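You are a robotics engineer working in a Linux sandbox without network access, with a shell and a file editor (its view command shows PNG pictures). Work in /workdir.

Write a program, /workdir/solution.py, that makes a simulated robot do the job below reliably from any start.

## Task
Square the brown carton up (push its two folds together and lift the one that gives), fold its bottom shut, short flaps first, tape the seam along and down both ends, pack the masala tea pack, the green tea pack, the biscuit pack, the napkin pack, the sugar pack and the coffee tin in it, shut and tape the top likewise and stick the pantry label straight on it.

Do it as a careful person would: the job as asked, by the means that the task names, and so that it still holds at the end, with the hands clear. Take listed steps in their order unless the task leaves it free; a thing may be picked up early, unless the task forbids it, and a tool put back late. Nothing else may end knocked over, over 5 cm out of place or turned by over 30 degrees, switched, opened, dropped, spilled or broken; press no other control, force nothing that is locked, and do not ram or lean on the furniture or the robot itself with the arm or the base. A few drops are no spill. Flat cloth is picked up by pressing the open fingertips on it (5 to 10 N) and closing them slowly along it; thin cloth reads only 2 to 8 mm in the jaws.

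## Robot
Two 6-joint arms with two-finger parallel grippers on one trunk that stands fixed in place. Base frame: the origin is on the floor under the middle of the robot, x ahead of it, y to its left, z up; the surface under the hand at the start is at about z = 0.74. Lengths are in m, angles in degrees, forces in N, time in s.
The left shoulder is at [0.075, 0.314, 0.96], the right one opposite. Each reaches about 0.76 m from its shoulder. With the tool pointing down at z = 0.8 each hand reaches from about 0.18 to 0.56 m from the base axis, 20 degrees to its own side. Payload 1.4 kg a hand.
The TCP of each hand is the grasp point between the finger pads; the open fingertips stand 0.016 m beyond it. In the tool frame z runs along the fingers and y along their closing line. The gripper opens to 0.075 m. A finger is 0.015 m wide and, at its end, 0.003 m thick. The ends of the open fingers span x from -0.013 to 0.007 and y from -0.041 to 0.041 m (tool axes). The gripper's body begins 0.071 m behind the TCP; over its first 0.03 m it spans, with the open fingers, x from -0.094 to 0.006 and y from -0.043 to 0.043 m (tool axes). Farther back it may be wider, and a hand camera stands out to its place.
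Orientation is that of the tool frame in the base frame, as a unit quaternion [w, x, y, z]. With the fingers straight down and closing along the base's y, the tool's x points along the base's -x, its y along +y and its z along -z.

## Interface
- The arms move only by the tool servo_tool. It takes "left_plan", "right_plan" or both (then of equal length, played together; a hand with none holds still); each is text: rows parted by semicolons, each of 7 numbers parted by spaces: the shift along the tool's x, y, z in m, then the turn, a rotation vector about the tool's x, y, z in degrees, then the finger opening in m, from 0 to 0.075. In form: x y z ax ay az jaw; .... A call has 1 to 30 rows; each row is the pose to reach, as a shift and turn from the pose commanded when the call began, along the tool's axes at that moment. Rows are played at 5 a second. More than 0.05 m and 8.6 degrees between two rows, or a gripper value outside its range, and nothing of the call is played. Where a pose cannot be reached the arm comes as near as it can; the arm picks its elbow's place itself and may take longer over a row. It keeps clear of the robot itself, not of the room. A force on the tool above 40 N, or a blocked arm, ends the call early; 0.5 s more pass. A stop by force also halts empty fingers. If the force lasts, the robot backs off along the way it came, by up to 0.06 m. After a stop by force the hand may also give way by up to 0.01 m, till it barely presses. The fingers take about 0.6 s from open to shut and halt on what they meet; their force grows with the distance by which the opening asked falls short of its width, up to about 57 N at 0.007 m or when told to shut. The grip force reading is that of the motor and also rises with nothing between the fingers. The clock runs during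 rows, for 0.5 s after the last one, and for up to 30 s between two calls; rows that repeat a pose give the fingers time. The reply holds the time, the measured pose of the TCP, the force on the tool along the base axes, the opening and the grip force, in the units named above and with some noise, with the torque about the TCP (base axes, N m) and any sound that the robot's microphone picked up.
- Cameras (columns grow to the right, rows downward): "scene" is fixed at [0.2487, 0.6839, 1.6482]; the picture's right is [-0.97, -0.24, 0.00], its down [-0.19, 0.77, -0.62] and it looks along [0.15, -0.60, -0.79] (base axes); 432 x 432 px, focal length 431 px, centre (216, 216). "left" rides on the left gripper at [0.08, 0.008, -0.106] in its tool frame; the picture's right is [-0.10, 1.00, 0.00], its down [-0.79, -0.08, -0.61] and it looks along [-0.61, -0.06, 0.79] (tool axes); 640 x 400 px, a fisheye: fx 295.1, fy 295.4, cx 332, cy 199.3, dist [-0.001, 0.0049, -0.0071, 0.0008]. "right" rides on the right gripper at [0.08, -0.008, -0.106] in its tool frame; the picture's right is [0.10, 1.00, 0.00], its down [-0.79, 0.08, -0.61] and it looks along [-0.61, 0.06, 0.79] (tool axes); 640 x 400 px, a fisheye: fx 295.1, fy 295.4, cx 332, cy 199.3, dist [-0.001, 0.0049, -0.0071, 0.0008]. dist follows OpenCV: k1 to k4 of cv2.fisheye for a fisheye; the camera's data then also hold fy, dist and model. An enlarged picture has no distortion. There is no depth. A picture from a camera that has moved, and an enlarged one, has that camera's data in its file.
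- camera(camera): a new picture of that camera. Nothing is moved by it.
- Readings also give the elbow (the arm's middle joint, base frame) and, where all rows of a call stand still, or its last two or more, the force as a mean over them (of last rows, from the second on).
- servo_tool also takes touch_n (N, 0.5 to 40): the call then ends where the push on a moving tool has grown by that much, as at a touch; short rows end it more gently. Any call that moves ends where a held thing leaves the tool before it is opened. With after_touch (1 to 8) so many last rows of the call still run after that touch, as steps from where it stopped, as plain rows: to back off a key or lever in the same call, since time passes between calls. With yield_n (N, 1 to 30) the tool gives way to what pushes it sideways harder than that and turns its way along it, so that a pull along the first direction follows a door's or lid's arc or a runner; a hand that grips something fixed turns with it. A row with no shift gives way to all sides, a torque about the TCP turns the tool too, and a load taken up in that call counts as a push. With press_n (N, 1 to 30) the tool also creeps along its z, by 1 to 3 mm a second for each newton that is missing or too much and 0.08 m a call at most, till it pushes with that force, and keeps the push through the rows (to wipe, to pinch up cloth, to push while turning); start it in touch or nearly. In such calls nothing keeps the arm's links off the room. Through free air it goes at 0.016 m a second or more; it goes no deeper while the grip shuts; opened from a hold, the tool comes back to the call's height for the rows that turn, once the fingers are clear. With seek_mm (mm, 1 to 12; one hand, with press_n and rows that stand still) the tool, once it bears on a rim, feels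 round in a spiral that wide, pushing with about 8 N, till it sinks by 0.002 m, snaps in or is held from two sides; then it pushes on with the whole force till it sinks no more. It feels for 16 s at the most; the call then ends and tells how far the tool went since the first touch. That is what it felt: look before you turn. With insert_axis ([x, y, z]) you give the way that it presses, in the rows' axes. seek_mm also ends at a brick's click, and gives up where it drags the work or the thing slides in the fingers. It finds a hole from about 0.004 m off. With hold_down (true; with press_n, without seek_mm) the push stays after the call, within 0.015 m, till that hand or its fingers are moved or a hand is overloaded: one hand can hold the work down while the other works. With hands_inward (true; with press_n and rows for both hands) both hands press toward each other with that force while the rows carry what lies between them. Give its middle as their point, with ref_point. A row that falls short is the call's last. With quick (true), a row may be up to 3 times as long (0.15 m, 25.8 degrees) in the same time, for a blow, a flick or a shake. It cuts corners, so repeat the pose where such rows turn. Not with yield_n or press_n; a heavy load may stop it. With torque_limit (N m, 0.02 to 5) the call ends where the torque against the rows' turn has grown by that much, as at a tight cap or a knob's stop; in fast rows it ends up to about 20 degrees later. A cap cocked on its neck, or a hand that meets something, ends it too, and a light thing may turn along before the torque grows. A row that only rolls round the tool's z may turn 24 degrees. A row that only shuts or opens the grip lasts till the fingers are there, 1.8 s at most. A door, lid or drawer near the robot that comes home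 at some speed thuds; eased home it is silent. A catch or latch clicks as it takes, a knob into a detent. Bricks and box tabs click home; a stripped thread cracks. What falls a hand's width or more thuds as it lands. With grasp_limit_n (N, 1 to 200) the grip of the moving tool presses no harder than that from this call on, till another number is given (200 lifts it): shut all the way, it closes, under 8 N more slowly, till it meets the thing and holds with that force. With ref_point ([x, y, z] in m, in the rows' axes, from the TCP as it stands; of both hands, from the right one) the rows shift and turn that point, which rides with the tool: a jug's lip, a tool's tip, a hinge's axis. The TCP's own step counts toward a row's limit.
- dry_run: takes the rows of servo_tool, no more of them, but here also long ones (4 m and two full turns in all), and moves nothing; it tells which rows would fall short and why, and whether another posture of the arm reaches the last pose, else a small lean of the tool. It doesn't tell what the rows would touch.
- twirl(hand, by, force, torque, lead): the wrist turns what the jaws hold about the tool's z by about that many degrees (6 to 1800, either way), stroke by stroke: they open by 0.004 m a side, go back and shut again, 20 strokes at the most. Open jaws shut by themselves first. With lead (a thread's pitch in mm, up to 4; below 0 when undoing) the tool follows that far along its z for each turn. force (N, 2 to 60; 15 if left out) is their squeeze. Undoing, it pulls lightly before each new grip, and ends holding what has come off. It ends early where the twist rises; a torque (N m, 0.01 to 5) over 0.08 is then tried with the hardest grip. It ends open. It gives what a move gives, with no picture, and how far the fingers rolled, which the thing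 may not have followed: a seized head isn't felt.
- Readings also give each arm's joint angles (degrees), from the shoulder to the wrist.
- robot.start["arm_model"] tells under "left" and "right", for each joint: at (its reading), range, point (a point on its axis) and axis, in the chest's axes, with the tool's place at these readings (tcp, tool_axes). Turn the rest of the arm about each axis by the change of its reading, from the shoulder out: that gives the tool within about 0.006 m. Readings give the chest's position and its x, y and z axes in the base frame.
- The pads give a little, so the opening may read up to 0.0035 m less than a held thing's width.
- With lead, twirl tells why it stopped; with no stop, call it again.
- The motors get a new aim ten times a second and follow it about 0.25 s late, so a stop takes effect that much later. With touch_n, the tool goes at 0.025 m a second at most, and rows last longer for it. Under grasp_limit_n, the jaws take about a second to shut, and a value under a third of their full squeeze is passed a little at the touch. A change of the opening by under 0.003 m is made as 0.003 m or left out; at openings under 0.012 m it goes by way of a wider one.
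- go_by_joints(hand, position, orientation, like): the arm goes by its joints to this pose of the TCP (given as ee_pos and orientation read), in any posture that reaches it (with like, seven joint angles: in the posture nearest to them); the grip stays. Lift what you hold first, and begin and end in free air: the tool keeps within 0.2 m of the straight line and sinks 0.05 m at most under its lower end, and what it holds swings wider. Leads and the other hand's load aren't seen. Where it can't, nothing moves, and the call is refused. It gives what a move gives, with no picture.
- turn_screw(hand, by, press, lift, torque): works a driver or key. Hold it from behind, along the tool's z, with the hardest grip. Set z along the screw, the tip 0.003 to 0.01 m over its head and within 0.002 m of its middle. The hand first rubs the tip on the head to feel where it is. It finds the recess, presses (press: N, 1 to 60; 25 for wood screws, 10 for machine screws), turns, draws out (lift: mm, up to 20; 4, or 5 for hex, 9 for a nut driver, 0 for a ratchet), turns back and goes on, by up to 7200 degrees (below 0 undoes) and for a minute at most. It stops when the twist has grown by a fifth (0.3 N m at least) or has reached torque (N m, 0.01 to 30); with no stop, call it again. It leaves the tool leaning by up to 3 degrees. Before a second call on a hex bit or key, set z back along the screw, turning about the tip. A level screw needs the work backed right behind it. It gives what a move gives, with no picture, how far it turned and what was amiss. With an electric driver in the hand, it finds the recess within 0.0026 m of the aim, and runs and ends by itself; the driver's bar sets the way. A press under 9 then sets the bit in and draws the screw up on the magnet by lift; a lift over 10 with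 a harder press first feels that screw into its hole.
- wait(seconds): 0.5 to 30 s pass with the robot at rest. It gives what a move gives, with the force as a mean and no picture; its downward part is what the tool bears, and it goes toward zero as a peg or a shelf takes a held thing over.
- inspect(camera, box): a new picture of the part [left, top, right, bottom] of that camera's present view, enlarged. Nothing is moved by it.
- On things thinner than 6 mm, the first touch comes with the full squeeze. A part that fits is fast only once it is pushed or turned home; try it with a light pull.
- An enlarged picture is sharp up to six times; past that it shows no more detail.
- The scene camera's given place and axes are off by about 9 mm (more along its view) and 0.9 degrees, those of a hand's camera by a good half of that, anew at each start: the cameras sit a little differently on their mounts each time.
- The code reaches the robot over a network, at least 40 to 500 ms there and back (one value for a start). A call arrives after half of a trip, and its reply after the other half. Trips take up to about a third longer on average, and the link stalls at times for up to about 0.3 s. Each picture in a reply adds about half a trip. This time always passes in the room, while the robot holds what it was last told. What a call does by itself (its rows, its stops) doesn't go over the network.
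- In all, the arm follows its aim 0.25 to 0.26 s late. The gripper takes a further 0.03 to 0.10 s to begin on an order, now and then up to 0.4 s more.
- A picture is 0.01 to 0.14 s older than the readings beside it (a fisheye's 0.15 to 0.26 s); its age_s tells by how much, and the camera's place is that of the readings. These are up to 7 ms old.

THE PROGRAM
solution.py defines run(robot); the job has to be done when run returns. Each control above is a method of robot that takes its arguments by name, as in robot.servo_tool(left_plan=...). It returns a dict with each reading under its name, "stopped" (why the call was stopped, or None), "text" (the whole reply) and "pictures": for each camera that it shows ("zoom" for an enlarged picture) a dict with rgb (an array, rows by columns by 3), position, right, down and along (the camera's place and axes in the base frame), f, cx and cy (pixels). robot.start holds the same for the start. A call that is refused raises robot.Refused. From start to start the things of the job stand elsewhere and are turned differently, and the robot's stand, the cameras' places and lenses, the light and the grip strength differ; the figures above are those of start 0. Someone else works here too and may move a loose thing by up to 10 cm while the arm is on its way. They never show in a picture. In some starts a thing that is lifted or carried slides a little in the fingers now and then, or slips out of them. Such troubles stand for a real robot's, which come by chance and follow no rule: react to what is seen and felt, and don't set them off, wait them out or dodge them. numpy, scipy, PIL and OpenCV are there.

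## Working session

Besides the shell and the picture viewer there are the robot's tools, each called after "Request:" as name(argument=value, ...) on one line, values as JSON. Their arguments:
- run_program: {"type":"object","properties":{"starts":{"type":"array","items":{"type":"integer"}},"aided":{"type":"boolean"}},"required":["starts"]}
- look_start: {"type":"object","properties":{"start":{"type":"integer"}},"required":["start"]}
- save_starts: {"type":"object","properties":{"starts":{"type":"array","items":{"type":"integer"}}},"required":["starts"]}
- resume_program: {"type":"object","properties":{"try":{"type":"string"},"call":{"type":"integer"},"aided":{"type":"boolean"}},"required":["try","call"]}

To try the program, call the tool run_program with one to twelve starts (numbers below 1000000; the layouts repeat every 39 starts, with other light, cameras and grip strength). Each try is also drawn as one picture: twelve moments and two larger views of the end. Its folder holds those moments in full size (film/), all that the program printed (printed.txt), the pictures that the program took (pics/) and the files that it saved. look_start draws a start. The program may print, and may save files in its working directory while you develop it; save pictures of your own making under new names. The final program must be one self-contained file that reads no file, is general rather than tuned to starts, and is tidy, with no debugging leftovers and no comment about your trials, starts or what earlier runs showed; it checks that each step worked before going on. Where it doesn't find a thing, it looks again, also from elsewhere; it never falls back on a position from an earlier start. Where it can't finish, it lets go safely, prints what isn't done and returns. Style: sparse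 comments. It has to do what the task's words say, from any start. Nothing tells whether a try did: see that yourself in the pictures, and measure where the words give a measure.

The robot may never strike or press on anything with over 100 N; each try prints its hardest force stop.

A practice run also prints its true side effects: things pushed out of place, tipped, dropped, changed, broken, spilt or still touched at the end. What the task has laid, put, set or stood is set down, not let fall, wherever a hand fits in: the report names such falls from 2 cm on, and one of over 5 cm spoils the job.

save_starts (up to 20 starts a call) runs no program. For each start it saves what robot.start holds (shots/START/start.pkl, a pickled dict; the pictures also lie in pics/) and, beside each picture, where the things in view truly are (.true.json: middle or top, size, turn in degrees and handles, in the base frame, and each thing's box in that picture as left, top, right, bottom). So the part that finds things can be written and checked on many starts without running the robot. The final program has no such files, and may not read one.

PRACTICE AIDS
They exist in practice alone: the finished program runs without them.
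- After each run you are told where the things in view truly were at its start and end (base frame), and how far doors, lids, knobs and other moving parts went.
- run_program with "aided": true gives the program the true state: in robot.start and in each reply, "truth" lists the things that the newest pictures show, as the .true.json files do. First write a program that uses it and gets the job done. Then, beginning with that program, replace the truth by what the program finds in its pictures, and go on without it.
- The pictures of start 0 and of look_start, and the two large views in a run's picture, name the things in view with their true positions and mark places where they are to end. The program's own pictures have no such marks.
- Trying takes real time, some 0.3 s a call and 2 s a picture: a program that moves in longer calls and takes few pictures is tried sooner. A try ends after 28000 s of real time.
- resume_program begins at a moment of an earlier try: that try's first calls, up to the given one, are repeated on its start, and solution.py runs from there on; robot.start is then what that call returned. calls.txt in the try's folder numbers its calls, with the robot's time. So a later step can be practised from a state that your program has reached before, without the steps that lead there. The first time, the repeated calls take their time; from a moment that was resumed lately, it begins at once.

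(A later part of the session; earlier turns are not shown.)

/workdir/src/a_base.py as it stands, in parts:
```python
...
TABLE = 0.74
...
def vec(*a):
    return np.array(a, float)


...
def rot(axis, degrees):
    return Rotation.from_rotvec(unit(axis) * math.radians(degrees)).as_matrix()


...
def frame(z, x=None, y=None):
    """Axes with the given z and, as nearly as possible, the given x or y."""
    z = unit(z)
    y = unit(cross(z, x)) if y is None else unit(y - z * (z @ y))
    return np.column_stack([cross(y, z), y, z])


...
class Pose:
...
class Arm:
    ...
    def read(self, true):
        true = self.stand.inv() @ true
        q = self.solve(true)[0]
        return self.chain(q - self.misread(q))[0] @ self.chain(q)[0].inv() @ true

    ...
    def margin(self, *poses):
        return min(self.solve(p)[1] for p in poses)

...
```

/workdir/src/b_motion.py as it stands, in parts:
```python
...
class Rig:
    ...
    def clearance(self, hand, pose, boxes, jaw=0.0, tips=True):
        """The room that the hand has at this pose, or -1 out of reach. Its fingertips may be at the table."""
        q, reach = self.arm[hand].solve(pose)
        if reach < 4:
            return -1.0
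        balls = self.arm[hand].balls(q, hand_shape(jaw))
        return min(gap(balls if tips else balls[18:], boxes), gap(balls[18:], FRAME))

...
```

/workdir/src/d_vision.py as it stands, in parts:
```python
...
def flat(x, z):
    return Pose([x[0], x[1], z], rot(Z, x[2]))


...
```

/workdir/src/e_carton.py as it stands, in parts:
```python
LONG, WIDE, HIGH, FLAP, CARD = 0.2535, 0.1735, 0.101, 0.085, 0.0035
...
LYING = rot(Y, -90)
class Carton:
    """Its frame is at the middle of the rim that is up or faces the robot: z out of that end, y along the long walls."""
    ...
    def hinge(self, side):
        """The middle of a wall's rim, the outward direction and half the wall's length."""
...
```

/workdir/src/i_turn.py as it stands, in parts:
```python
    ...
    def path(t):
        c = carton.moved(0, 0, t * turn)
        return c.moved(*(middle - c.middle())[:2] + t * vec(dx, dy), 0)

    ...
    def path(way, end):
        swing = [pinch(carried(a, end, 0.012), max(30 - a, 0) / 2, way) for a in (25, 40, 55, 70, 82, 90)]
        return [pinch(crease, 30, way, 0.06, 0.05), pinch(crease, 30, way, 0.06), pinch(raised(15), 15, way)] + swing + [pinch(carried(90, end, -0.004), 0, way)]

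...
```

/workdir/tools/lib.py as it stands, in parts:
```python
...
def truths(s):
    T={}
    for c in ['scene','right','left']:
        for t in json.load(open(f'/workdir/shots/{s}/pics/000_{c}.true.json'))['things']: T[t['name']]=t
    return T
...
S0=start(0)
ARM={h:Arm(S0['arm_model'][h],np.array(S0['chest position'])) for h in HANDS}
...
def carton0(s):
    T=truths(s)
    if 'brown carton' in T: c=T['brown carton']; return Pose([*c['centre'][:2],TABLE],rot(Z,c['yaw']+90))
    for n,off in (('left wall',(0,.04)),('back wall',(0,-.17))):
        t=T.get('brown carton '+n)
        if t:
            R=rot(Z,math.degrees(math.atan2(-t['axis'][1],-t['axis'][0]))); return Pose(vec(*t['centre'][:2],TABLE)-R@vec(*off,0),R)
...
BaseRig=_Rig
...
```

```bash
cd /workdir && cat exp/dev.py exp/steps.py; for e in 22 23 24 30 33 34 35; do echo "#### e$e"; cat exp/e$e.py; done
```

```text
import pickle, os
def show(g, tag='', hands=HANDS):
    for h in hands:
        p = g.pose(h); c = g.cmd[h]
        print(f"{tag} t={g.last['clock']} {h[0]} at {np.round(p.p,3).tolist()} off {np.round((p.p-c.p)*1000).astype(int).tolist()} {np.round(np.degrees(rotvec(p.R@c.R.T)),1).tolist()} F {np.round(g.force(h)).astype(int).tolist()} w {g.width(h)} q {np.round(g.joints(h)).astype(int).tolist()}", (g.ended or '')[:60])
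def truth(r):
    t = r.get('truth') or []
    if isinstance(t, dict): t = t.get('things', t)
    return {x['name']: x for x in t}
def down(yaw=0, tilt=0, az=0):
    return rot(np.cross(rot(Z,az)@X, Z), tilt) @ rot(Z, yaw) @ frame(-Z, x=-X)

def extra(r):
    return [l for l in r['text'].split('\n') if not any(l.startswith(k) for k in ('clock','left_','right_','chest','left joints','right joints'))]
SEEN={}
def state(g, cam=None, tag=''):
    r = g.robot.camera(camera=cam) if cam else g.last
    T = truth(r); SEEN.update(T)
    c = T.get('brown carton')
    s = f"{tag} C {c['centre']} yaw {c['yaw']} tilt {c['tilt']}" if c else tag
    for n,t in sorted(T.items()):
        if 'now' in t and 'carton' in n: s += ' ' + ''.join(w[0] for w in n.split()[2:]) + f"={t['now']:.0f}"
    print(s)
    return T
def keep(g, name, **kw):
    pickle.dump(dict(cmd={h:(g.cmd[h].p,g.cmd[h].R) for h in HANDS}, jaw=g.jaw, clock=g.last['clock'], **kw), open(f'/workdir/exp/{name}.pkl','wb'))
def gun_truth(T):
    t=T['red tape gun']; R=rot(Z,t['yaw'])
    return Pose(np.array(t['centre'])+R@vec(0.037,0.0095,0),R)
def gun_grip(alpha,flip,x=-0.115,z=-0.002):
    a=math.radians(alpha)
    return Pose([x,-0.027,z],frame(vec(math.sin(a),0,-math.cos(a)),y=Y*flip))
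def gstate(g,cam='scene',tag=''):
    r=g.robot.camera(camera=cam); t=truth(r).get('red tape gun')
    if t: print(tag,'gun',t['centre'],t['yaw'],t['tilt'],t['handles'],'in tool',np.round(g.pose('right').inv()@np.array([t['centre'],t['handles'][0]]),3).tolist())
    else: print(tag,'gun unseen')
    return truth(r)
def zoom(g,cam,point,half,V=None):
    V = V or (View(g.robot.start['pictures'][cam]) if cam=='scene' and cam in g.robot.start['pictures'] else View(g.look(cam)))
    c=V.project(point); r=max(half*V.f[0]/np.linalg.norm(point-V.pose.p),20); H,W=V.rgb.shape[:2]
    r=min(r,H/2-1); c=np.clip(c,r,[W-r-1,H-r-1])
    return g.robot.inspect(camera=cam,box=[int(c[0]-r),int(c[1]-r),int(c[0]+r),int(c[1]+r)])
def gun_full(g,T):
    t=T['red tape gun']; c,h=np.array(t['centre']),np.array(t['handles'][0])
    gy=g.pose('right').R[:,1]
    d=c-h
    gy=gy*np.sign(gy@d) if abs(gy@d)>0.006 else gy
    e=unit(d); n=unit(gy-e*(e@gy)); a=math.atan2(0.0175,0.093)
    gx=e*math.cos(a)-n*math.sin(a); gy=e*math.sin(a)+n*math.cos(a)
    R=np.column_stack([gx,gy,np.cross(gx,gy)])
    return Pose(c+R@vec(0.037,0.0095,0),R)
def inhand(g,tag='',cam=None):
    T=truth(g.robot.camera(camera=cam) if cam else g.last)
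    if 'red tape gun' not in T: print(tag,'unseen'); return
    G=gun_full(g,T); P=G.inv()@g.pose('right')
    print(tag,'tcp in gun',np.round(P.p,3).tolist(),'alpha',round(math.degrees(math.atan2(P.R[0,2],-P.R[2,2])),1),'skew',round(math.degrees(math.asin(P.R[0,1])),1),'roller',np.round(G@vec(0.1045,-0.058,0),3).tolist(), 'gripF',g.last['right_grasp_force'])
    return P
ROLLER=vec(0.1045,-0.058,0)
def gun_at(roller,t,beta):
    b=math.radians(beta)
    gx=-math.cos(b)*Z-math.sin(b)*t; gy=-math.cos(b)*t+math.sin(b)*Z
    R=np.column_stack([gx,gy,np.cross(gx,gy)])
    return Pose(roller-R@ROLLER,R)
def gun_cmd(g,G,grip,push=0*Z):
    return g.arm['right'].braced(G@grip,[(G@vec(-0.01,-0.015,0),-4.2*Z),(G@ROLLER,-push)])
import glob
def readlog(f):
    out=[]
    with open(f,'rb') as h:
        while True:
            try: out.append(pickle.load(h))
            except EOFError: return out
def _plain(v):
    if isinstance(v,Pose): return ('POSE',v.p,v.R)
    if isinstance(v,dict): return {k:_plain(x) for k,x in v.items()}
    return v
def _rich(v):
    if isinstance(v,tuple) and len(v)==3 and isinstance(v[0],str) and v[0]=='POSE': return Pose(v[1],v[2])
    if isinstance(v,dict): return {k:_rich(x) for k,x in v.items()}
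    return v
_Rig=Rig
class Rig(_Rig):
    def __init__(self,robot):
        super().__init__(robot)
        self.mem={}
        s=robot.start
        if s.get('clock'):
            best=(1e9,None)
            for f in sorted(glob.glob('/workdir/runs/*/log.pkl'),reverse=True)[:40]:
                for e in readlog(f):
                    d=abs(e[1]['clock']-s['clock'])*0.003+np.abs(np.array(e[1]['right_ee_pos']+e[1]['left_ee_pos'])-(s['right_ee_pos']+s['left_ee_pos'])).max()
                    if d<best[0]-1e-4: best=(d,e)
                if best[0]<0.001: break
            d,e=best
            if d>0.002: print('RESUME MISMATCH',d)
            if d<0.03: self.cmd={h:Pose(*e[0][h]) for h in HANDS}
            self.jaw=e[3]; self.mem=_rich(e[4]) if len(e)>4 else {}
    def play(self,*a,**k):
        r=super().play(*a,**k)
        with open('log.pkl','ab') as f: pickle.dump((dict((h,(self.cmd[h].p,self.cmd[h].R)) for h in HANDS),{k:v for k,v in self.last.items() if k!='pictures'},k,self.jaw,_plain(self.mem)),f)
        return r

def take_gun(g,G,yaw=62,alpha=25):
    P = G@gun_grip(0,1,z=-0.009)
    g.move(right=[(P.shifted(0.08*Z),0.06),P,P,0.0,0.0,0.0])
    G2 = Pose(G.p+vec(-0.03,0,0),rot(Z,yaw))
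    P2 = G2@gun_grip(0,1,z=-0.009)
    g.move(right=[P.shifted(0.03*Z),P2.shifted(0.03*Z),P2,0.06,0.06,P2.shifted(0.08*Z)],speed=0.08)
    up=P2.shifted(0.08*Z)
    G2=gun_truth(gstate(g,'right'))
    Q=G2@gun_grip(alpha,-1,x=-0.095,z=-0.011)
    g.move(right=[Pose(up.p,rot(Z,-90)@up.R),Q.shifted(0.06*Z),Q,Q])
    g.move(right=[0.0,0.0,0.0]); inhand(g,'  grip','right')
    g.move(right=[Q.shifted(0.15*Z)]*2,speed=0.08)
    return inhand(g,'  lift')
def start_no(): return int(os.getcwd().split('start')[-1])
def brief(T):
    c=T.get('brown carton'); s=f"C {c['centre']} y{c['yaw']:.0f} t{c['tilt']}" if c else ''
    for n,t in sorted(T.items()):
        if 'now' in t and 'carton' in n: s += ' ' + ''.join(w[0] for w in n.split()[2:]) + f"={t['now']:.0f}"
    return s
def theta(T):
    for n in ('left','right'):
        if f'brown carton {n} wall' in T: return T[f'brown carton {n} wall']['now']
    return 180-T['brown carton back wall']['now']
def wall_frames(th):
    t=0.00175; c,s=math.cos(math.radians(th)),math.sin(math.radians(th))
    e=vec(0,-c,s); n=vec(0,s,c); a=vec(0,-0.125,t); b=vec(0,0.125,t)
    return dict(front=(vec(0,0,0),Z,None), right=(a+0.085*e-t*n,n,a), left=(b+0.085*e+t*n,-n,b+0.17*e), back=(vec(0,0,t)+0.17*e+t*Z,-Z,a+0.17*e))
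def carton_pose(T):
    """(pose of the front wall's centre, theta) from whatever parts are seen"""
    def fit(th):
        W=wall_frames(th); A,B=[],[]
        for n,t in T.items():
            w=n.split()[2:]
            if not n.startswith('brown carton') or w==['inside']: continue
            if not w: A.append(0*Z); B.append(t['centre']); continue
            c,nn,pv=W[w[0]]
            if w[1]=='wall': A+=[c,pv]; B+=[t['centre'],t['pivot']]; continue
            d=X if w[1]=='top' else -X; a=math.radians(t['now']); p=c+0.0505*d
            A+=[p,p+0.0425*(math.cos(a)*d+math.sin(a)*nn)]; B+=[t['pivot'],t['centre']]
        A,B=np.array(A),np.array(B); R=Rotation.align_vectors(B-B.mean(0),A-A.mean(0))[0].as_matrix()
        P=Pose(B.mean(0)-R@A.mean(0),R); return P,np.abs(P@A-B).max()
    try: th=theta(T)
    except KeyError: th=min(np.arange(60,110,1.0),key=lambda a:fit(a)[1])
    return fit(th)[0],th
def carton_mid(T):
    P,th=carton_pose(T); W=wall_frames(th); return Pose(P@((W['left'][0]+W['right'][0])/2),P.R),th
def flaps(T):
    return ' '.join(''.join(w[0] for w in n.split()[2:4])+f"={t['now']:.0f}" for n,t in sorted(T.items()) if n.endswith('flap') and abs(t['now'])>1.5)
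def cstate(T):
    try: M,th=carton_mid(T)
    except Exception as e: return 'unseen'
    return f"M {np.round(M.p,3).tolist()} rv {np.round(np.degrees(rotvec(M.R))).astype(int).tolist()} th {th:.0f} {flaps(T)}"

def rep(g,tag,cam=None):
    T=truth(g.robot.camera(camera=cam) if cam else g.last)
    print(tag,np.round(g.force('left')).astype(int).tolist(),np.round(g.force('right')).astype(int).tolist(),brief(T),(g.ended or '')[:70])
    return T
def square(g,C):
    POKE=vec(-0.003,-OPEN/2,0.016)
    def stop(y,z,tilt=-35):
        R = C.R @ rot(X, tilt) @ down()
        return Pose(C @ vec(0,y,z) - 0.016*R[:,2], R)
    def poke(y,z,tilt=18,F=0,d=None):
        R = C.R @ rot(X, tilt) @ down(); p=C@vec(0,y,z)
        d=unit(vec(0,y-0.125,z) if d is None else d)
        return g.arm['right'].braced(Pose(p-R@POKE,R),[(p,F*C.R@d)])
    tip=lambda: C.inv()@(g.pose('right')@POKE)
    def arc(a,F,dy=0):
        ca,sa = math.cos(math.radians(a)), math.sin(math.radians(a))
        return poke(dy-0.17*ca,z0+0.004+0.17*sa,18+min(a,100)/5,F,vec(0,-0.25-0.17*ca,0.17*sa) if a<=100 else vec(0,-0.1,1))
    g.move(left=(stop(0.133,0.10),0), right=(poke(-0.315,0.10),OPEN))
    g.look('scene')
    g.move(left=stop(0.133,0.02), right=poke(-0.315,0.02))
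    g.move(left=stop(0.133,-0.007), right=poke(-0.315,-0.007), speed=0.04)
    z0=tip()[2]-0.0008
    for h in (0.010,0.008,0.012,0.006):
        g.move(right=poke(-0.315,z0+h+0.002), speed=0.03); e=tip()[2]-z0-h
        g.move(right=poke(-0.262,z0+h+0.002-e), speed=0.04)
        y0=tip()[1]; print('z0',z0,'e',e,'tip',tip(),g.force('right'))
        g.move(right=[poke(y0,z0+h+0.008,18,9),arc(12,13,y0+0.17),arc(30,11,y0+0.17),arc(45,7,y0+0.17)], speed=0.06); T=rep(g,'pop'); print(tip())
        if theta(T)>10: break
        g.move(right=[poke(y0,z0+h+0.008,18,2),poke(-0.315,z0+h+0.008)],speed=0.08)
    else: raise SystemExit
    dy=y0+0.17
    g.move(right=[arc(a,F,dy) for a,F in ((65,4),(85,4),(100,4),(102,7))], speed=0.08); rep(g,'100')
    g.move(left=stop(0.22,0.1,-45))
    g.move(right=[arc(a,7,dy) for a in (120,135,138)], speed=0.08); rep(g,135)
    g.move(right=[arc(a,1,dy) for a in (135,120,105,92)], speed=0.08)
    g.move(right=g.cmd['right'].shifted(vec(0,-0.03,0.06)), speed=0.08)
    return rep(g,'free','scene')
def clamp(g,h,M,phi,gap=0,F=0,gam=40,flip=1):
    s=1 if h=='left' else -1
    u=rot(Y,phi)@Z
    R=M.R@frame(-(math.cos(math.radians(gam))*s*Y+math.sin(math.radians(gam))*u),x=flip*u)
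    p=M@(s*(0.127+gap)*Y)
    return g.arm[h].braced(Pose(p-R@vec(0.007 if flip>0 else -0.011,0,0.016),R),[(p,s*F*M.R[:,1]-0.06*F*Z)])
def must(g,*a,**k):
    if g.move(*a,**k): show(g,'STOP'); raise SystemExit(g.ended)
def turn(g,M0,M1,by=90,lift=0.175,F=7):
    both=lambda f,**k: must(g,**{h:f(h) for h in HANDS},**k)
    def at(t):
        M=M0.toward(M1,t); M.p[2]=TABLE+lift; return M
    A={}
    for h in HANDS:
        m,a,gam,flip=max((g.arm[h].margin(clamp(g,h,M0,a,0.02,0,gam,flip),clamp(g,h,M0,a,0,F,gam,flip),*[clamp(g,h,at(t),a+by*t,0,F,gam,flip) for t in (0.3,0.6,1)],clamp(g,h,M1,a+by,0.02,0,gam,flip)),a,gam,flip) for a in np.arange(-30,16,5)-by/2 for gam in (32,40) for flip in (1,-1))
        A[h]=a,gam,flip; print(h,round(m),a,gam,flip)
    c=lambda h,M,t,gap=0,F=0: clamp(g,h,M,A[h][0]+by*t,gap,F,*A[h][1:])
    both(lambda h:[(clamp(g,h,M0.shifted(0.1*Z),-20,0.05,0,60,A[h][2]),OPEN),c(h,M0,0,0.02)])
    both(lambda h:[c(h,M0,0),c(h,M0,0,0,F)],speed=0.04); rep(g,'clamp')
    both(lambda h:[c(h,at(0),0,0,F)],speed=0.08); rep(g,'up')
    both(lambda h:[c(h,at(t),t,0,F) for t in np.linspace(0,1,10)],speed=0.08,spin=30); rep(g,'turned','scene')
    both(lambda h:[c(h,M1,1,0,F)]*2,speed=0.05); rep(g,'down')
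    both(lambda h:[c(h,M1,1),c(h,M1,1,0.02),clamp(g,h,M1.shifted(0.08*Z),0,0.08,0,55,A[h][2])],speed=0.08)
    return rep(g,'free','scene')
def tips(jaw):
    return np.array([[x,s*(jaw/2+t),0.016] for x in (-0.011,0.007) for s in (1,-1) for t in (0,0.003)])
def clamp2(g,h,M,gam,phi,roll,jaw,gap=0,F=0):
    s=1 if h=='left' else -1
    u=rot(Y,phi)@Z
    R=M.R@frame(-(math.cos(math.radians(gam))*s*Y+math.sin(math.radians(gam))*u),x=u)@rot(Z,s*roll)
    P=tips(jaw)@R.T; d=P@(-s*M.R[:,1]); c=P[d>d.max()-0.0005].mean(0)
    p=M@(s*(0.1285+gap)*Y)
    return g.arm[h].braced(Pose(p-c,R),[(p,s*F*M.R[:,1])])
def rep2(g,tag,cam=None):
    T=truth(g.robot.camera(camera=cam) if cam else g.last)
    print(tag,'d',round(np.linalg.norm(g.pose('left').p-g.pose('right').p),4),*[f"F{np.round(g.force(h)).astype(int).tolist()}" for h in HANDS],cstate(T),(g.ended or '')[:50]); return T
def stand(T):
    """frame at the middle of the upper opening, z up, y along the long walls (left)"""
    M,th=carton_mid(T); y=M.R[:,1]*np.sign(M.R[1,1]); R=frame(Z,y=y)
    return Pose(M.p+0.0505*Z,R),th
def finger(p,out,tilt,side=1,lean=0):
    """closed tip at p; hand leans toward `out`; side=1: camera toward out"""
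    z=-math.cos(math.radians(tilt))*Z-math.sin(math.radians(tilt))*out
    R=rot(Y,-lean)@frame(z,x=side*out); return Pose(p-R@vec(-0.003,0,0.016),R)
def rp(g,tag,cam=None):
    T=truth(g.robot.camera(camera=cam) if cam else g.last)
    print(tag,*[f"{h[0]} F{np.round(g.force(h)).astype(int).tolist()}" for h in HANDS if np.linalg.norm(g.force(h))>2.5],cstate(T),(g.ended or '')[:50]); return T
HOME={'left':Pose([0.29,0.42,1.0],rot(Y,-15)@down()),'right':Pose([0.29,-0.47,1.0],rot(Y,-15)@down())}
def true_carton(T,old=None,end='bottom'):
    M,th=carton_mid(T); y=M.R[:,1]*np.sign(M.R[1,1]); O=Pose(M.p+0.0505*Z,frame(Z,y=y))
    e=M.R@vec(0,-cosd(th),sind(th)); e=O.R.T@e; e*=np.sign(e[0])
    C=Carton(O,math.degrees(math.atan2(e[1],e[0])),old.flaps if old else None)
    for n,t in T.items():
        if n.endswith(end+' flap'):
            C.flaps[min(SIDES,key=lambda s:np.linalg.norm(C.hinge(s)[0]-t['pivot']))]=t['now']
    return C
def gun_shape(grip):
    B=np.array([(0,0,0,0.058),(0.06,-0.04,0,0.035),(0.1045,-0.058,0.015,0.016),(0.1045,-0.058,-0.015,0.016),(-0.12,-0.027,0,0.02),(-0.17,-0.027,0,0.02)])
    return np.c_[grip.inv()@B[:,:3],B[:,3]]
def tstate(g,tag,cam=None):
    T=truth(g.robot.camera(camera=cam) if cam else g.last); O=g.mem['C']
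    ex={n:{k:v for k,v in t.items() if k not in('name','box')} for n,t in T.items() if 'tape' in n and 'gun' not in n}
    r=np.round(1000*(O.inv()@(gun_full(g,T)@ROLLER))).astype(int).tolist() if 'red tape gun' in T else None
    print(tag,'roller',r,'F',np.round(g.force('right')).astype(int).tolist(),cstate(T),ex or '',[v for k,v in g.last.items() if 'sound' in k or 'heard' in k] or '',(g.ended or '')[:50])
class Taper:
    def __init__(s,g):
        s.g=g; s.O=g.mem['C']; s.grip=g.mem['grip']; s.t=s.O.R[:,1]; s.fix=g.mem.get('fix',0*Z); g.load['right']=gun_shape(s.grip)
    def at(s,y,h,b,F=0,n=Z,x=0): return gun_cmd(s.g,gun_at(s.O@(vec(x,y,h)+s.fix),s.t,b),s.grip,-F*n)
    def roller(s): return s.O.inv()@(s.g.pose('right')@s.grip.inv()@ROLLER)
    def go(s,tag,*way,speed=0.04,free=(1,1,1),cam=None):
        must(s.g,right=[s.at(*w) for w in way],speed=speed)
        e=vec(0,*way[-1][:2])-s.roller(); s.fix=s.fix+0.6*e*np.array(free); s.g.mem['fix']=s.fix
        tstate(s.g,f'{tag} read {np.round(1000*s.roller()).astype(int).tolist()}',cam)
#### e22
def tip_on(hinge,out,R,a,r=0.064):
    up, face = cosd(a) * Z - sind(a) * out, sind(a) * Z + cosd(a) * out
    p = FINGERS[:6] @ R.T; touch = hinge + r * up + CARD / 2 * face
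    return Pose(touch - p[(p @ face).argmin()], R), touch, face
def pair(g,C,plan,end,steps,hold=0):
    def at(h,a,F=0,lift=0):
        side,R,sh=plan[h]; K,out,_=C.hinge(side); e=C.pose.R[:,0 if side in('left','right') else 1]
        P,t,f=tip_on(K+sh*e+lift*Z,out,R,a); return g.arm[h].braced(P,[(t,F*(f if a>90 else Z))])
    print({h:[round(g.arm[h].margin(at(h,a,F,l))) for a,F,l in ((-20,0,0.04),(0,3,0),(end,5,0))] for h in HANDS},
      [round(gap_between(*[g.arm[h].balls(g.arm[h].solve(at(h,a))[0],hand_shape(0)) for h in HANDS]),3) for a in (0,60,end)])
    return at
def run(robot):
    g = Rig(robot); g.home=HOME
    C=true_carton(truth(robot.camera(camera='scene'))); print(C.pose,C.skew,C.flaps)
    plan={h:(h,rot(Y,-12)@rot(X,-s*30)@frame(-Z,x=s*Y),0.0) for h,s in (('left',1),('right',-1))}
    at=pair(g,C,plan,135,0)
    for h in HANDS: g.travel(h,at(h,30),C.boxes(),jaw=0)
    both=lambda *w,**k: must(g,**{h:[at(h,*x) for x in w] for h in HANDS},speed=0.06)
    both((55,0)); rp(g,55,'left')
    for end in (90,115,140):
        both((end-20,4),(end,5)); rp(g,end); both((end-25,0),(end-50,0),(45,0)); rp(g,'rest')
    both((90,3),(120,4),(140,6)); rp(g,140); g.last=robot.wait(seconds=15); rp(g,'held'); both((115,0),(90,0),(45,0)); rp(g,'rest')
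    both((20,0,0.03)); g.last=robot.wait(seconds=10); rp(g,'later','scene')
#### e23
def run(robot):
    g = Rig(robot); g.home=HOME
    C=true_carton(truth(robot.camera(camera='scene'))); print(C.pose,round(C.skew),C.flaps)
    crease_flap(g,C,'near','left'); crease_flap(g,C,'far','right')
    press_flaps(g,C,('near','far'),94,10)
    g.travel('right',HOME['right'],C.boxes()); g.travel('left',HOME['left'],C.boxes())
    C=true_carton(truth(robot.camera(camera='scene')),C); print(C.pose,round(C.skew),C.flaps)
#### e24
def run(robot):
    g = Rig(robot); g.home=HOME
    T=truth(robot.camera(camera='scene')); C=true_carton(T); C.flaps=dict(near=53,far=53,left=92,right=92)
    G=gun_truth(T); P=G@gun_grip(20,1,z=-0.008)
    g.travel('right',P.shifted(0.07*Z),C.boxes(),jaw=0.06)
    must(g,right=[P,P,0.0,0.0,0.0],grasp_limit_n=200); G2=Pose(G.p,rot(Z,30)@G.R); P2=G2@gun_grip(20,1,z=-0.008)
    must(g,right=[P.shifted(0.004*Z),P2.shifted(0.004*Z),P2,0.06,0.06,P2.shifted(0.07*Z)],speed=0.08)
    G2=gun_truth(gstate(g,'right')); Q=G2@gun_grip(25,-1,x=-0.083,z=-0.008)
    gb=[(G2@Pose([-0.037,-0.0095,0]),vec(.155,.063,.03))]
    g.travel('right',Q.shifted(0.06*Z),C.boxes()+gb); must(g,right=[Q,Q]); must(g,right=[0.0,0.0,0.0]); inhand(g,'grip','right')
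    must(g,right=[Q.shifted(vec(-0.03,0.02,0.12))]*2,speed=0.08); grip=inhand(g,'lift')
    g.mem['grip']=grip; g.mem['C']=C.pose
    O=C.pose
    R=O.R@rot(Y,-10)@rot(X,-45)@frame(-Z,x=Y)
    def hold(z,jaw,F): p=O@vec(0,0.075,z); return g.arm['left'].braced(Pose(p-R@vec(0.007,0,0.016),R),[(p,F*Z)]),jaw
    R=O.R@rot(X,-45)@frame(-Z,x=Y)
    g.travel('left',hold(0.075,OPEN,0)[0],C.boxes(),jaw=OPEN)
    must(g,left=[hold(0.04,OPEN,2),hold(0.02,OPEN,8),hold(0.003,OPEN,12),hold(0.003,0.045,13)],speed=0.05); rp(g,'hold','scene')
    g.look('left')
    t=O.R[:,1]
    for b in (-60,-50,-30,0): print(b,[round(g.arm['right'].margin(gun_cmd(g,gun_at(O@vec(0,s,h),t,b),grip))) for s,h in ((-0.17,-0.05),(-0.14,-0.05),(-0.14,0.015),(0,0.015),(0.14,0.015))])
    for b in (30,50,70,90): print(b,[round(g.arm['right'].margin(gun_cmd(g,gun_at(O@vec(0,s,h),t,b),grip))) for s,h in ((-0.14,0.015),(0,0.015),(0.14,0.015),(0.14,-0.05))])
    must(g,right=g.cmd['right'])
#### e30
def shove(g,C,goal,F=4):
    RR={}
    def at(h,O,gap_,F=0):
        s=1 if h=='left' else -1; out=s*O.R[:,1]
        p=O@vec(0,s*(LONG/2+CARD/2+gap_),-0.045)
        R=O.R@C.pose.R.T@RR[h]
        return g.arm[h].braced(against(p,out,R),[(p,F*out)]) if F else against(p,out,R)
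    for h in HANDS:
        def sc(R):
            RR[h]=R; return min(ease(g,h,at(h,O,0),Carton(O,0,C.flaps).boxes()) for O in (C.pose,goal))-8*R[:,2]@C.pose.R[:,1]*(1 if h=='left' else -1)
        RR[h]=max(LEANS[LEANS[:,:,2]@C.pose.R[:,1]*(1 if h=='left' else -1)<-0.3],key=sc); print(np.round(RR[h],2).tolist())
        print(h,[round(g.arm[h].margin(at(h,O,0,F))) for O in (C.pose,goal)])
        g.travel(h,at(h,C.pose,0.02),C.boxes(),jaw=0.0)
    must(g,**{h:[at(h,C.pose,0),at(h,C.pose,0,F)] for h in HANDS},speed=0.04); rp(g,'sq','scene')
    must(g,**{h:[at(h,C.pose.toward(goal,t),0,F) for t in np.linspace(0,1,8)] for h in HANDS},speed=0.05); rp(g,'moved')
    must(g,**{h:[at(h,goal,0),at(h,goal,0.025)] for h in HANDS},speed=0.05); return rp(g,'free','scene')
def run(robot):
    g = Rig(robot); g.home=HOME
    T=truth(robot.camera(camera='scene')); C=true_carton(T); C.flaps=dict(near=53,far=53,left=92,right=92)
    C=true_carton(shove(g,C,Pose([0.44,-0.13,C.pose.p[2]],rot(Z,20))),C)
    G=gun_truth(T); P=G@gun_grip(20,1,z=-0.008)
    g.travel('right',P.shifted(0.07*Z),C.boxes(),jaw=0.06)
    must(g,right=[P,P,0.0,0.0,0.0],grasp_limit_n=200); G2=Pose(G.p,rot(Z,30)@G.R); P2=G2@gun_grip(20,1,z=-0.008)
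    must(g,right=[P.shifted(0.004*Z),P2.shifted(0.004*Z),P2,0.06,0.06,P2.shifted(0.07*Z)],speed=0.08)
    G2=gun_truth(gstate(g,'right')); Q=G2@gun_grip(25,-1,x=-0.083,z=-0.008)
    gb=[(G2@Pose([-0.037,-0.0095,0]),vec(.155,.063,.03))]
    g.travel('right',Q.shifted(0.06*Z),C.boxes()+gb); must(g,right=[Q,Q]); must(g,right=[0.0,0.0,0.0]); inhand(g,'grip','right')
    must(g,right=[Q.shifted(vec(-0.03,0.02,0.12))]*2,speed=0.08); grip=inhand(g,'lift')
    g.mem['grip']=grip; g.mem['C']=C.pose
    O=C.pose
    R=O.R@rot(X,-45)@frame(-Z,x=Y)
    def hold(z,jaw,F): p=O@vec(0,0.075,z); return g.arm['left'].braced(Pose(p-R@vec(0.007,0,0.016),R),[(p,F*Z)]),jaw
    g.travel('left',hold(0.075,OPEN,0)[0],C.boxes(),jaw=OPEN)
    must(g,left=[hold(0.04,OPEN,2),hold(0.02,OPEN,8),hold(0.003,OPEN,12),hold(0.003,0.045,13)],speed=0.05); T=rp(g,'hold','scene')
    g.mem['C']=true_carton(T).pose
    must(g,right=g.cmd['right'])
#### e33
def run(robot):
    g = Rig(robot); A=Taper(g); O=A.O; t=A.t
    W=-0.1405; H=0.015
    P=g.cmd['right']; goal=A.at(W-0.04,-0.05,-30); g.look('right')
    qb=g.arm['right'].solve(goal)[0]
    must(g,right=P.shifted(0.08*Z),speed=0.08); qa=g.arm['right'].solve(g.cmd['right'])[0]
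    must(g,right=[g.arm['right'].chain(qa+(qb-qa)*u)[0] for u in (0.25,0.5,0.75,1)],speed=0.08,spin=20); inhand(g,'')
    tstate(g,'near','scene')
    A.go('n2',(W-0.015,-0.045,-30)); A.go('touch',(W,-0.045,-30,1,-t),free=(1,0,1))
    A.go('press',(W,-0.045,-30,7,-t),free=(1,0,1)); y0=A.roller()[1]
    for h in np.arange(-0.015,0.05,0.008):
        A.go('up',(W,h,-28,6,-t),free=(1,0,0))
        if A.roller()[1]>y0+0.008: break
    r=A.roller(); A.fix[2]=r[2]-H+0.003
    A.go('down',(r[1],H,-22,4),(-0.10,H,-15,8),free=(1,0,0))
    A.go('mid',(-0.04,H,-10,8),free=(1,1,0))
    L=g.pose('left'); must(g,left=[L.shifted(0.03*Z)],speed=0.05)
    g.travel('left',Pose([0.45,0.3,1.0],rot(Z,-20)@rot(Y,-15)@rot(X,-50)@frame(-Z,x=Y)),[(O@Pose([0,0,-0.09]),vec(.087,.127,.09))]); tstate(g,'left away','scene')
    A.go('lift',(-0.04,H,-10,0),(-0.04,H+0.03,-10)); A.go('hop',(0.07,H+0.03,0)); A.go('touch',(0.07,H,0,1),free=(1,1,0)); A.go('down',(0.07,H,0,8),free=(1,1,0))
    A.go('pre',(0.10,H,0,8),free=(1,1,0)); A.go('edge',(0.125,H,-10,5),(0.14,H-0.012,-15,2),free=(0,0,0));  A.go('drop',(0.145,H-0.03,-15,0),free=(0,0,0))
    A.go('off',(0.16,0.0,-10),(0.16,0.04,-10))
    A.go('back',(0.05,0.08,0),(-0.2,0.06,-45),(-0.22,-0.05,-50),speed=0.08);  zoom(g,'scene',O@vec(0,0,-0.02),0.17)
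    must(g,right=g.cmd['right'])
#### e34
def run(robot):
    g = Rig(robot); grip=g.mem['grip']; arm=g.arm['right']
    G=Pose([0.50,-0.56,0.769],rot(Z,40)); Q=G@grip
    qa,qb=(arm.solve(p)[0] for p in (g.cmd['right'],gun_cmd(g,G.shifted(0.12*Z),grip)))
    must(g,right=[arm.chain(qa+(qb-qa)*u)[0] for u in (0.25,0.5,0.75,1)],speed=0.08,spin=20); grip=inhand(g,'','right')
    must(g,right=[gun_cmd(g,G.shifted(0.02*Z),grip),G@grip],speed=0.04); inhand(g,'down')
    must(g,right=[0.06,0.06,g.cmd['right'].shifted(0.1*Z)],speed=0.08); gstate(g,'right')
    T=truth(robot.camera(camera='scene')); C=true_carton(T); C.flaps=dict.fromkeys(SIDES,90)
    L=Pose([0.734,-0.294,0.815],rot(Z,-23))
    R=L.R@frame(vec(1,0,-0.15),y=Z)
    for k in (1,-1):
        R=L.R@frame(vec(1,0,-0.15),y=k*Z); print(k,arm.solve(Pose(L@vec(-0.1,0,0),R)))
    R=L.R@frame(vec(1,0,-0.15),y=Z)
    g.travel('right',Pose(L@vec(-0.11,0,0.0),R),C.boxes(),jaw=0.04); show(g,'',['right'])
    zoom(g,'right',L.p,0.09); zoom(g,'scene',L.p,0.09)
    print({k:v for k,v in truth(robot.camera(camera='scene')).items() if 'label' in k})
    must(g,right=g.cmd['right'])
#### e35
def lstate(g,tag,cam=None):
    t=truth(g.robot.camera(camera=cam) if cam else g.last).get('pantry label')
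    print(tag,t and (t['centre'],t['yaw'],t['tilt'],t['size'],np.round(g.pose('right').inv()@t['centre'],3).tolist()),np.round(g.force('right')),g.width('right'),[v for k,v in g.last.items() if 'sound' in k or 'heard' in k],g.ended)
def run(robot):
    g = Rig(robot)
    L=Pose([0.734,-0.294,0.815],rot(Z,-23))
    R=L.R@rot(Y,20)@frame(X,y=Z)
    at=lambda x,z: Pose(L@vec(x,0,z)-R@vec(-0.003,0,0.016),R)
    must(g,right=[(at(-0.08,0.004),0.025),at(-0.042,0.002),at(-0.042,0.002)],speed=0.04); lstate(g,'at','scene'); zoom(g,'right',L@vec(-0.05,0,0),0.05)
    must(g,right=[0.0,0.0,0.0]); lstate(g,'shut'); zoom(g,'right',L@vec(-0.05,0,0),0.05)
    g.move(right=[at(-0.07,0.012)],speed=0.03); lstate(g,'pull1'); zoom(g,'right',L@vec(-0.05,0,0),0.08)
    g.move(right=[at(-0.15,0.04)],speed=0.03); lstate(g,'pull2'); zoom(g,'right',L@vec(-0.1,0,0.03),0.08)
    g.move(right=[at(-0.15,0.13)],speed=0.06); lstate(g,'up'); zoom(g,'right',L@vec(-0.1,0,0.11),0.08); zoom(g,'scene',L@vec(-0.1,0,0.11),0.1)
    must(g,right=g.cmd['right'])
```

View /workdir/start0/pics/000_scene.png

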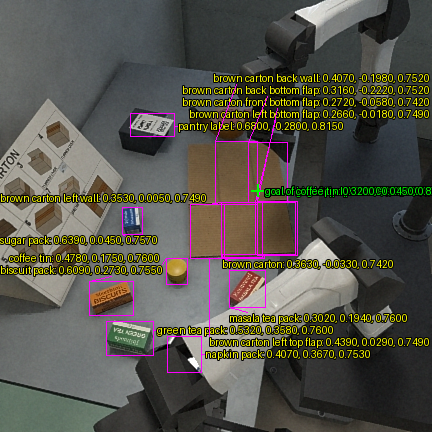

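```bash
cd /workdir && cat > /tmp/t1.py <<'E'
import sys; sys.path.insert(0,'/workdir/tools')
from lib import *
class Rb: start=S0
g=BaseRig(Rb)
print(ARM['left'].lo,ARM['left'].hi)
def best(x,y,yaw):
    carton=Carton(flat((x,y,yaw),TABLE)@Pose(vec(-HIGH/2,0,WIDE/2+CARD/2),LYING))
    crease = Pose(carton.hinge('far')[0], rot(Z, carton.yaw()))
    foot = crease @ vec(carton.depth, 0, -WIDE)
    def raised(a, lift=0.0):
        R = crease.R @ rot(Y, a)
        return Pose(foot - R @ vec(carton.depth, 0, -WIDE) + lift * Z, R)
    def pinch(K, pitch, way, jaw=0.0, back=0.0):
        R = K.R @ rot(Y, pitch)
        grip = K @ (-FLAP * X+way[2]*Y) + (0.03 - back) * R[:, 0] + max(jaw / 2 - 0.008, 0) * R[:, 2]
        return Pose(grip, frame(R @ rot(Z, way[0]) @ X, y=way[1] * R[:, 2]))
    o=[]
    for h,sw,fl,dy,p0 in itertools.product(['right'],(-50,-40,-30,-20,20,30,40,50),(1,-1),(0,),(30,40,50)):
        w=(sw,fl,dy)
        P=[pinch(crease,p0,w,.06,.04),pinch(crease,p0,w,.06),pinch(raised(15),15,w)]
        m=g.arm[h].margin(*P)
        if m>4 and min(g.clearance(h,p,[],.06) for p in P)>.008: o.append((round(m),sw,fl,p0))
    return max(o,default=None)
for yaw in (-20,0,20):
  for y in (-.06,0,.06):
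    print(yaw,y,[best(x,y,yaw) for x in (.34,.36,.38,.40,.42,.44)])
for s in range(39):
    T=truths(s); l=T.get('pantry label')
    if l and l['centre'][0]<.63: print(s,l['centre'],l['yaw'],carton0(s).p[:2].round(2))
E
python3 /tmp/t1.py
```

```text
[-148.  -88.    2.  -88.    2. -118.] [173. 118. 175.  88. 178. 118.]
-20 -0.06 [(37, 30, -1, 50), (39, 30, -1, 50), (39, 30, -1, 50), (41, 30, -1, 50), (42, 30, -1, 50), (44, 30, -1, 50)]
-20 0 [(41, 40, -1, 50), (41, 40, -1, 50), (42, 40, -1, 50), (44, 40, -1, 50), (46, 40, -1, 50), (48, 40, -1, 50)]
-20 0.06 [(45, 50, -1, 50), (46, 50, -1, 50), (47, 50, -1, 50), (49, 50, -1, 50), (51, 50, -1, 50), (53, 50, -1, 50)]
0 -0.06 [(29, 20, -1, 50), (30, 20, -1, 50), (31, 20, -1, 50), (32, 20, -1, 50), (34, 20, -1, 50), (36, 20, -1, 50)]
0 0 [(41, 20, -1, 50), (42, 20, -1, 50), (43, 20, -1, 50), (44, 20, -1, 50), (46, 20, -1, 50), (48, 20, -1, 50)]
0 0.06 [(45, 30, -1, 50), (46, 30, -1, 50), (48, 30, -1, 50), (49, 30, -1, 50), (51, 30, -1, 50), (53, 30, -1, 50)]
20 -0.06 [(17, 20, -1, 50), (31, -20, -1, 50), (32, -20, -1, 50), (34, -20, -1, 50), (37, -20, -1, 50), (39, -20, -1, 50)]
20 0 [(26, 20, -1, 50), (29, -20, -1, 50), (30, -20, -1, 50), (32, -20, -1, 50), (34, 20, -1, 50), (37, 20, -1, 50)]
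20 0.06 [(38, 20, -1, 50), (39, 20, -1, 50), (41, 20, -1, 50), (43, 20, -1, 50), (45, 20, -1, 50), (45, 20, -1, 50)]
2 [0.583, -0.345, 0.815] -90.0 [ 0.33 -0.12]
5 [0.618, -0.247, 0.815] -64.0 [ 0.37 -0.04]
9 [0.534, -0.308, 0.815] -85.0 [ 0.27 -0.06]
18 [0.567, -0.218, 0.815] -118.0 [ 0.34 -0.06]
```

```bash
cd /workdir && cat > /tmp/t2.py <<'E'
exec(open('/tmp/t1.py').read().split('def best')[0])
def best(x,y,yaw,gx):
    carton=Carton(flat((x,y,yaw),TABLE)@Pose(vec(-HIGH/2,0,WIDE/2+CARD/2),LYING))
    crease = Pose(carton.hinge('far')[0], rot(Z, carton.yaw()))
    foot = crease @ vec(carton.depth, 0, -WIDE)
    def raised(a, lift=0.0):
        R = crease.R @ rot(Y, a)
        return Pose(foot - R @ vec(carton.depth, 0, -WIDE) + lift * Z, R)
    def carried(a, end, lift):
        p = raised(a, lift).p
        p[:2] = raised(15).p[:2] + (end - raised(15).p[:2]) * max((a - 15) / 75, 0) ** 1.5
        return Pose(p, raised(a).R)
    def pinch(K, pitch, way, jaw=0.0, back=0.0):
        R = K.R @ rot(Y, pitch)
        grip = K @ (-FLAP * X) + (0.03 - back) * R[:, 0] + max(jaw / 2 - 0.008, 0) * R[:, 2]
        return Pose(grip, frame(R @ rot(Z, way[0]) @ X, y=way[1] * R[:, 2]))
    o=[]
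    end=vec(gx,-.03)+WIDE/2*crease.R[:2,0]
    for h,sw,fl in itertools.product(['right'],(-50,-40,-30,-20,20,30,40,50),(1,-1)):
        w=(sw,fl)
        P=[pinch(crease,30,w,.06,.05),pinch(crease,30,w,.06),pinch(raised(15),15,w)]+[pinch(carried(a, end, 0.012), max(30 - a, 0) / 2, w) for a in (25, 40, 55, 70, 82, 90)]
        m=[round(g.arm[h].margin(p)) for p in P]
        o.append((min(m),sw,fl,m,round(min(g.clearance(h,p,[],.06) for p in P),3)))
    return max(o)
for x in (.34,.36,.38,.42):
  for y in (-.06,0,.05): print(x,y,best(x,y,0,.35))
E
python3 /tmp/t2.py
```

```text
[-148.  -88.    2.  -88.    2. -118.] [173. 118. 175.  88. 178. 118.]
0.34 -0.06 (14, 30, -1, [19, 14, 21, 29, 47, 52, 38, 25, 15], np.float64(0.012))
0.34 0 (18, 40, -1, [21, 18, 25, 31, 47, 62, 47, 35, 27], np.float64(0.013))
0.34 0.05 (27, 40, -1, [31, 29, 35, 40, 53, 63, 48, 36, 27], np.float64(0.013))
0.36 -0.06 (14, 30, -1, [18, 14, 23, 30, 48, 53, 37, 25, 15], np.float64(0.021))
0.36 0 (18, 40, -1, [20, 18, 26, 32, 49, 62, 47, 35, 27], np.float64(0.02))
0.36 0.05 (27, 40, -1, [31, 29, 36, 41, 55, 63, 47, 35, 27], np.float64(0.02))
0.38 -0.06 (15, 30, -1, [17, 15, 24, 31, 50, 53, 37, 25, 15], np.float64(0.029))
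0.38 0 (20, 40, -1, [20, 20, 28, 34, 50, 62, 46, 35, 27], np.float64(0.03))
0.38 0.05 (27, 40, -1, [31, 30, 38, 43, 57, 62, 47, 35, 27], np.float64(0.03))
0.42 -0.06 (15, 30, -1, [18, 18, 28, 35, 53, 53, 36, 24, 15], np.float64(0.047))
0.42 0 (22, 40, -1, [22, 23, 33, 38, 54, 61, 45, 34, 27], np.float64(0.05))
0.42 0.05 (27, 40, -1, [32, 33, 42, 46, 59, 62, 46, 34, 27], np.float64(0.05))
```

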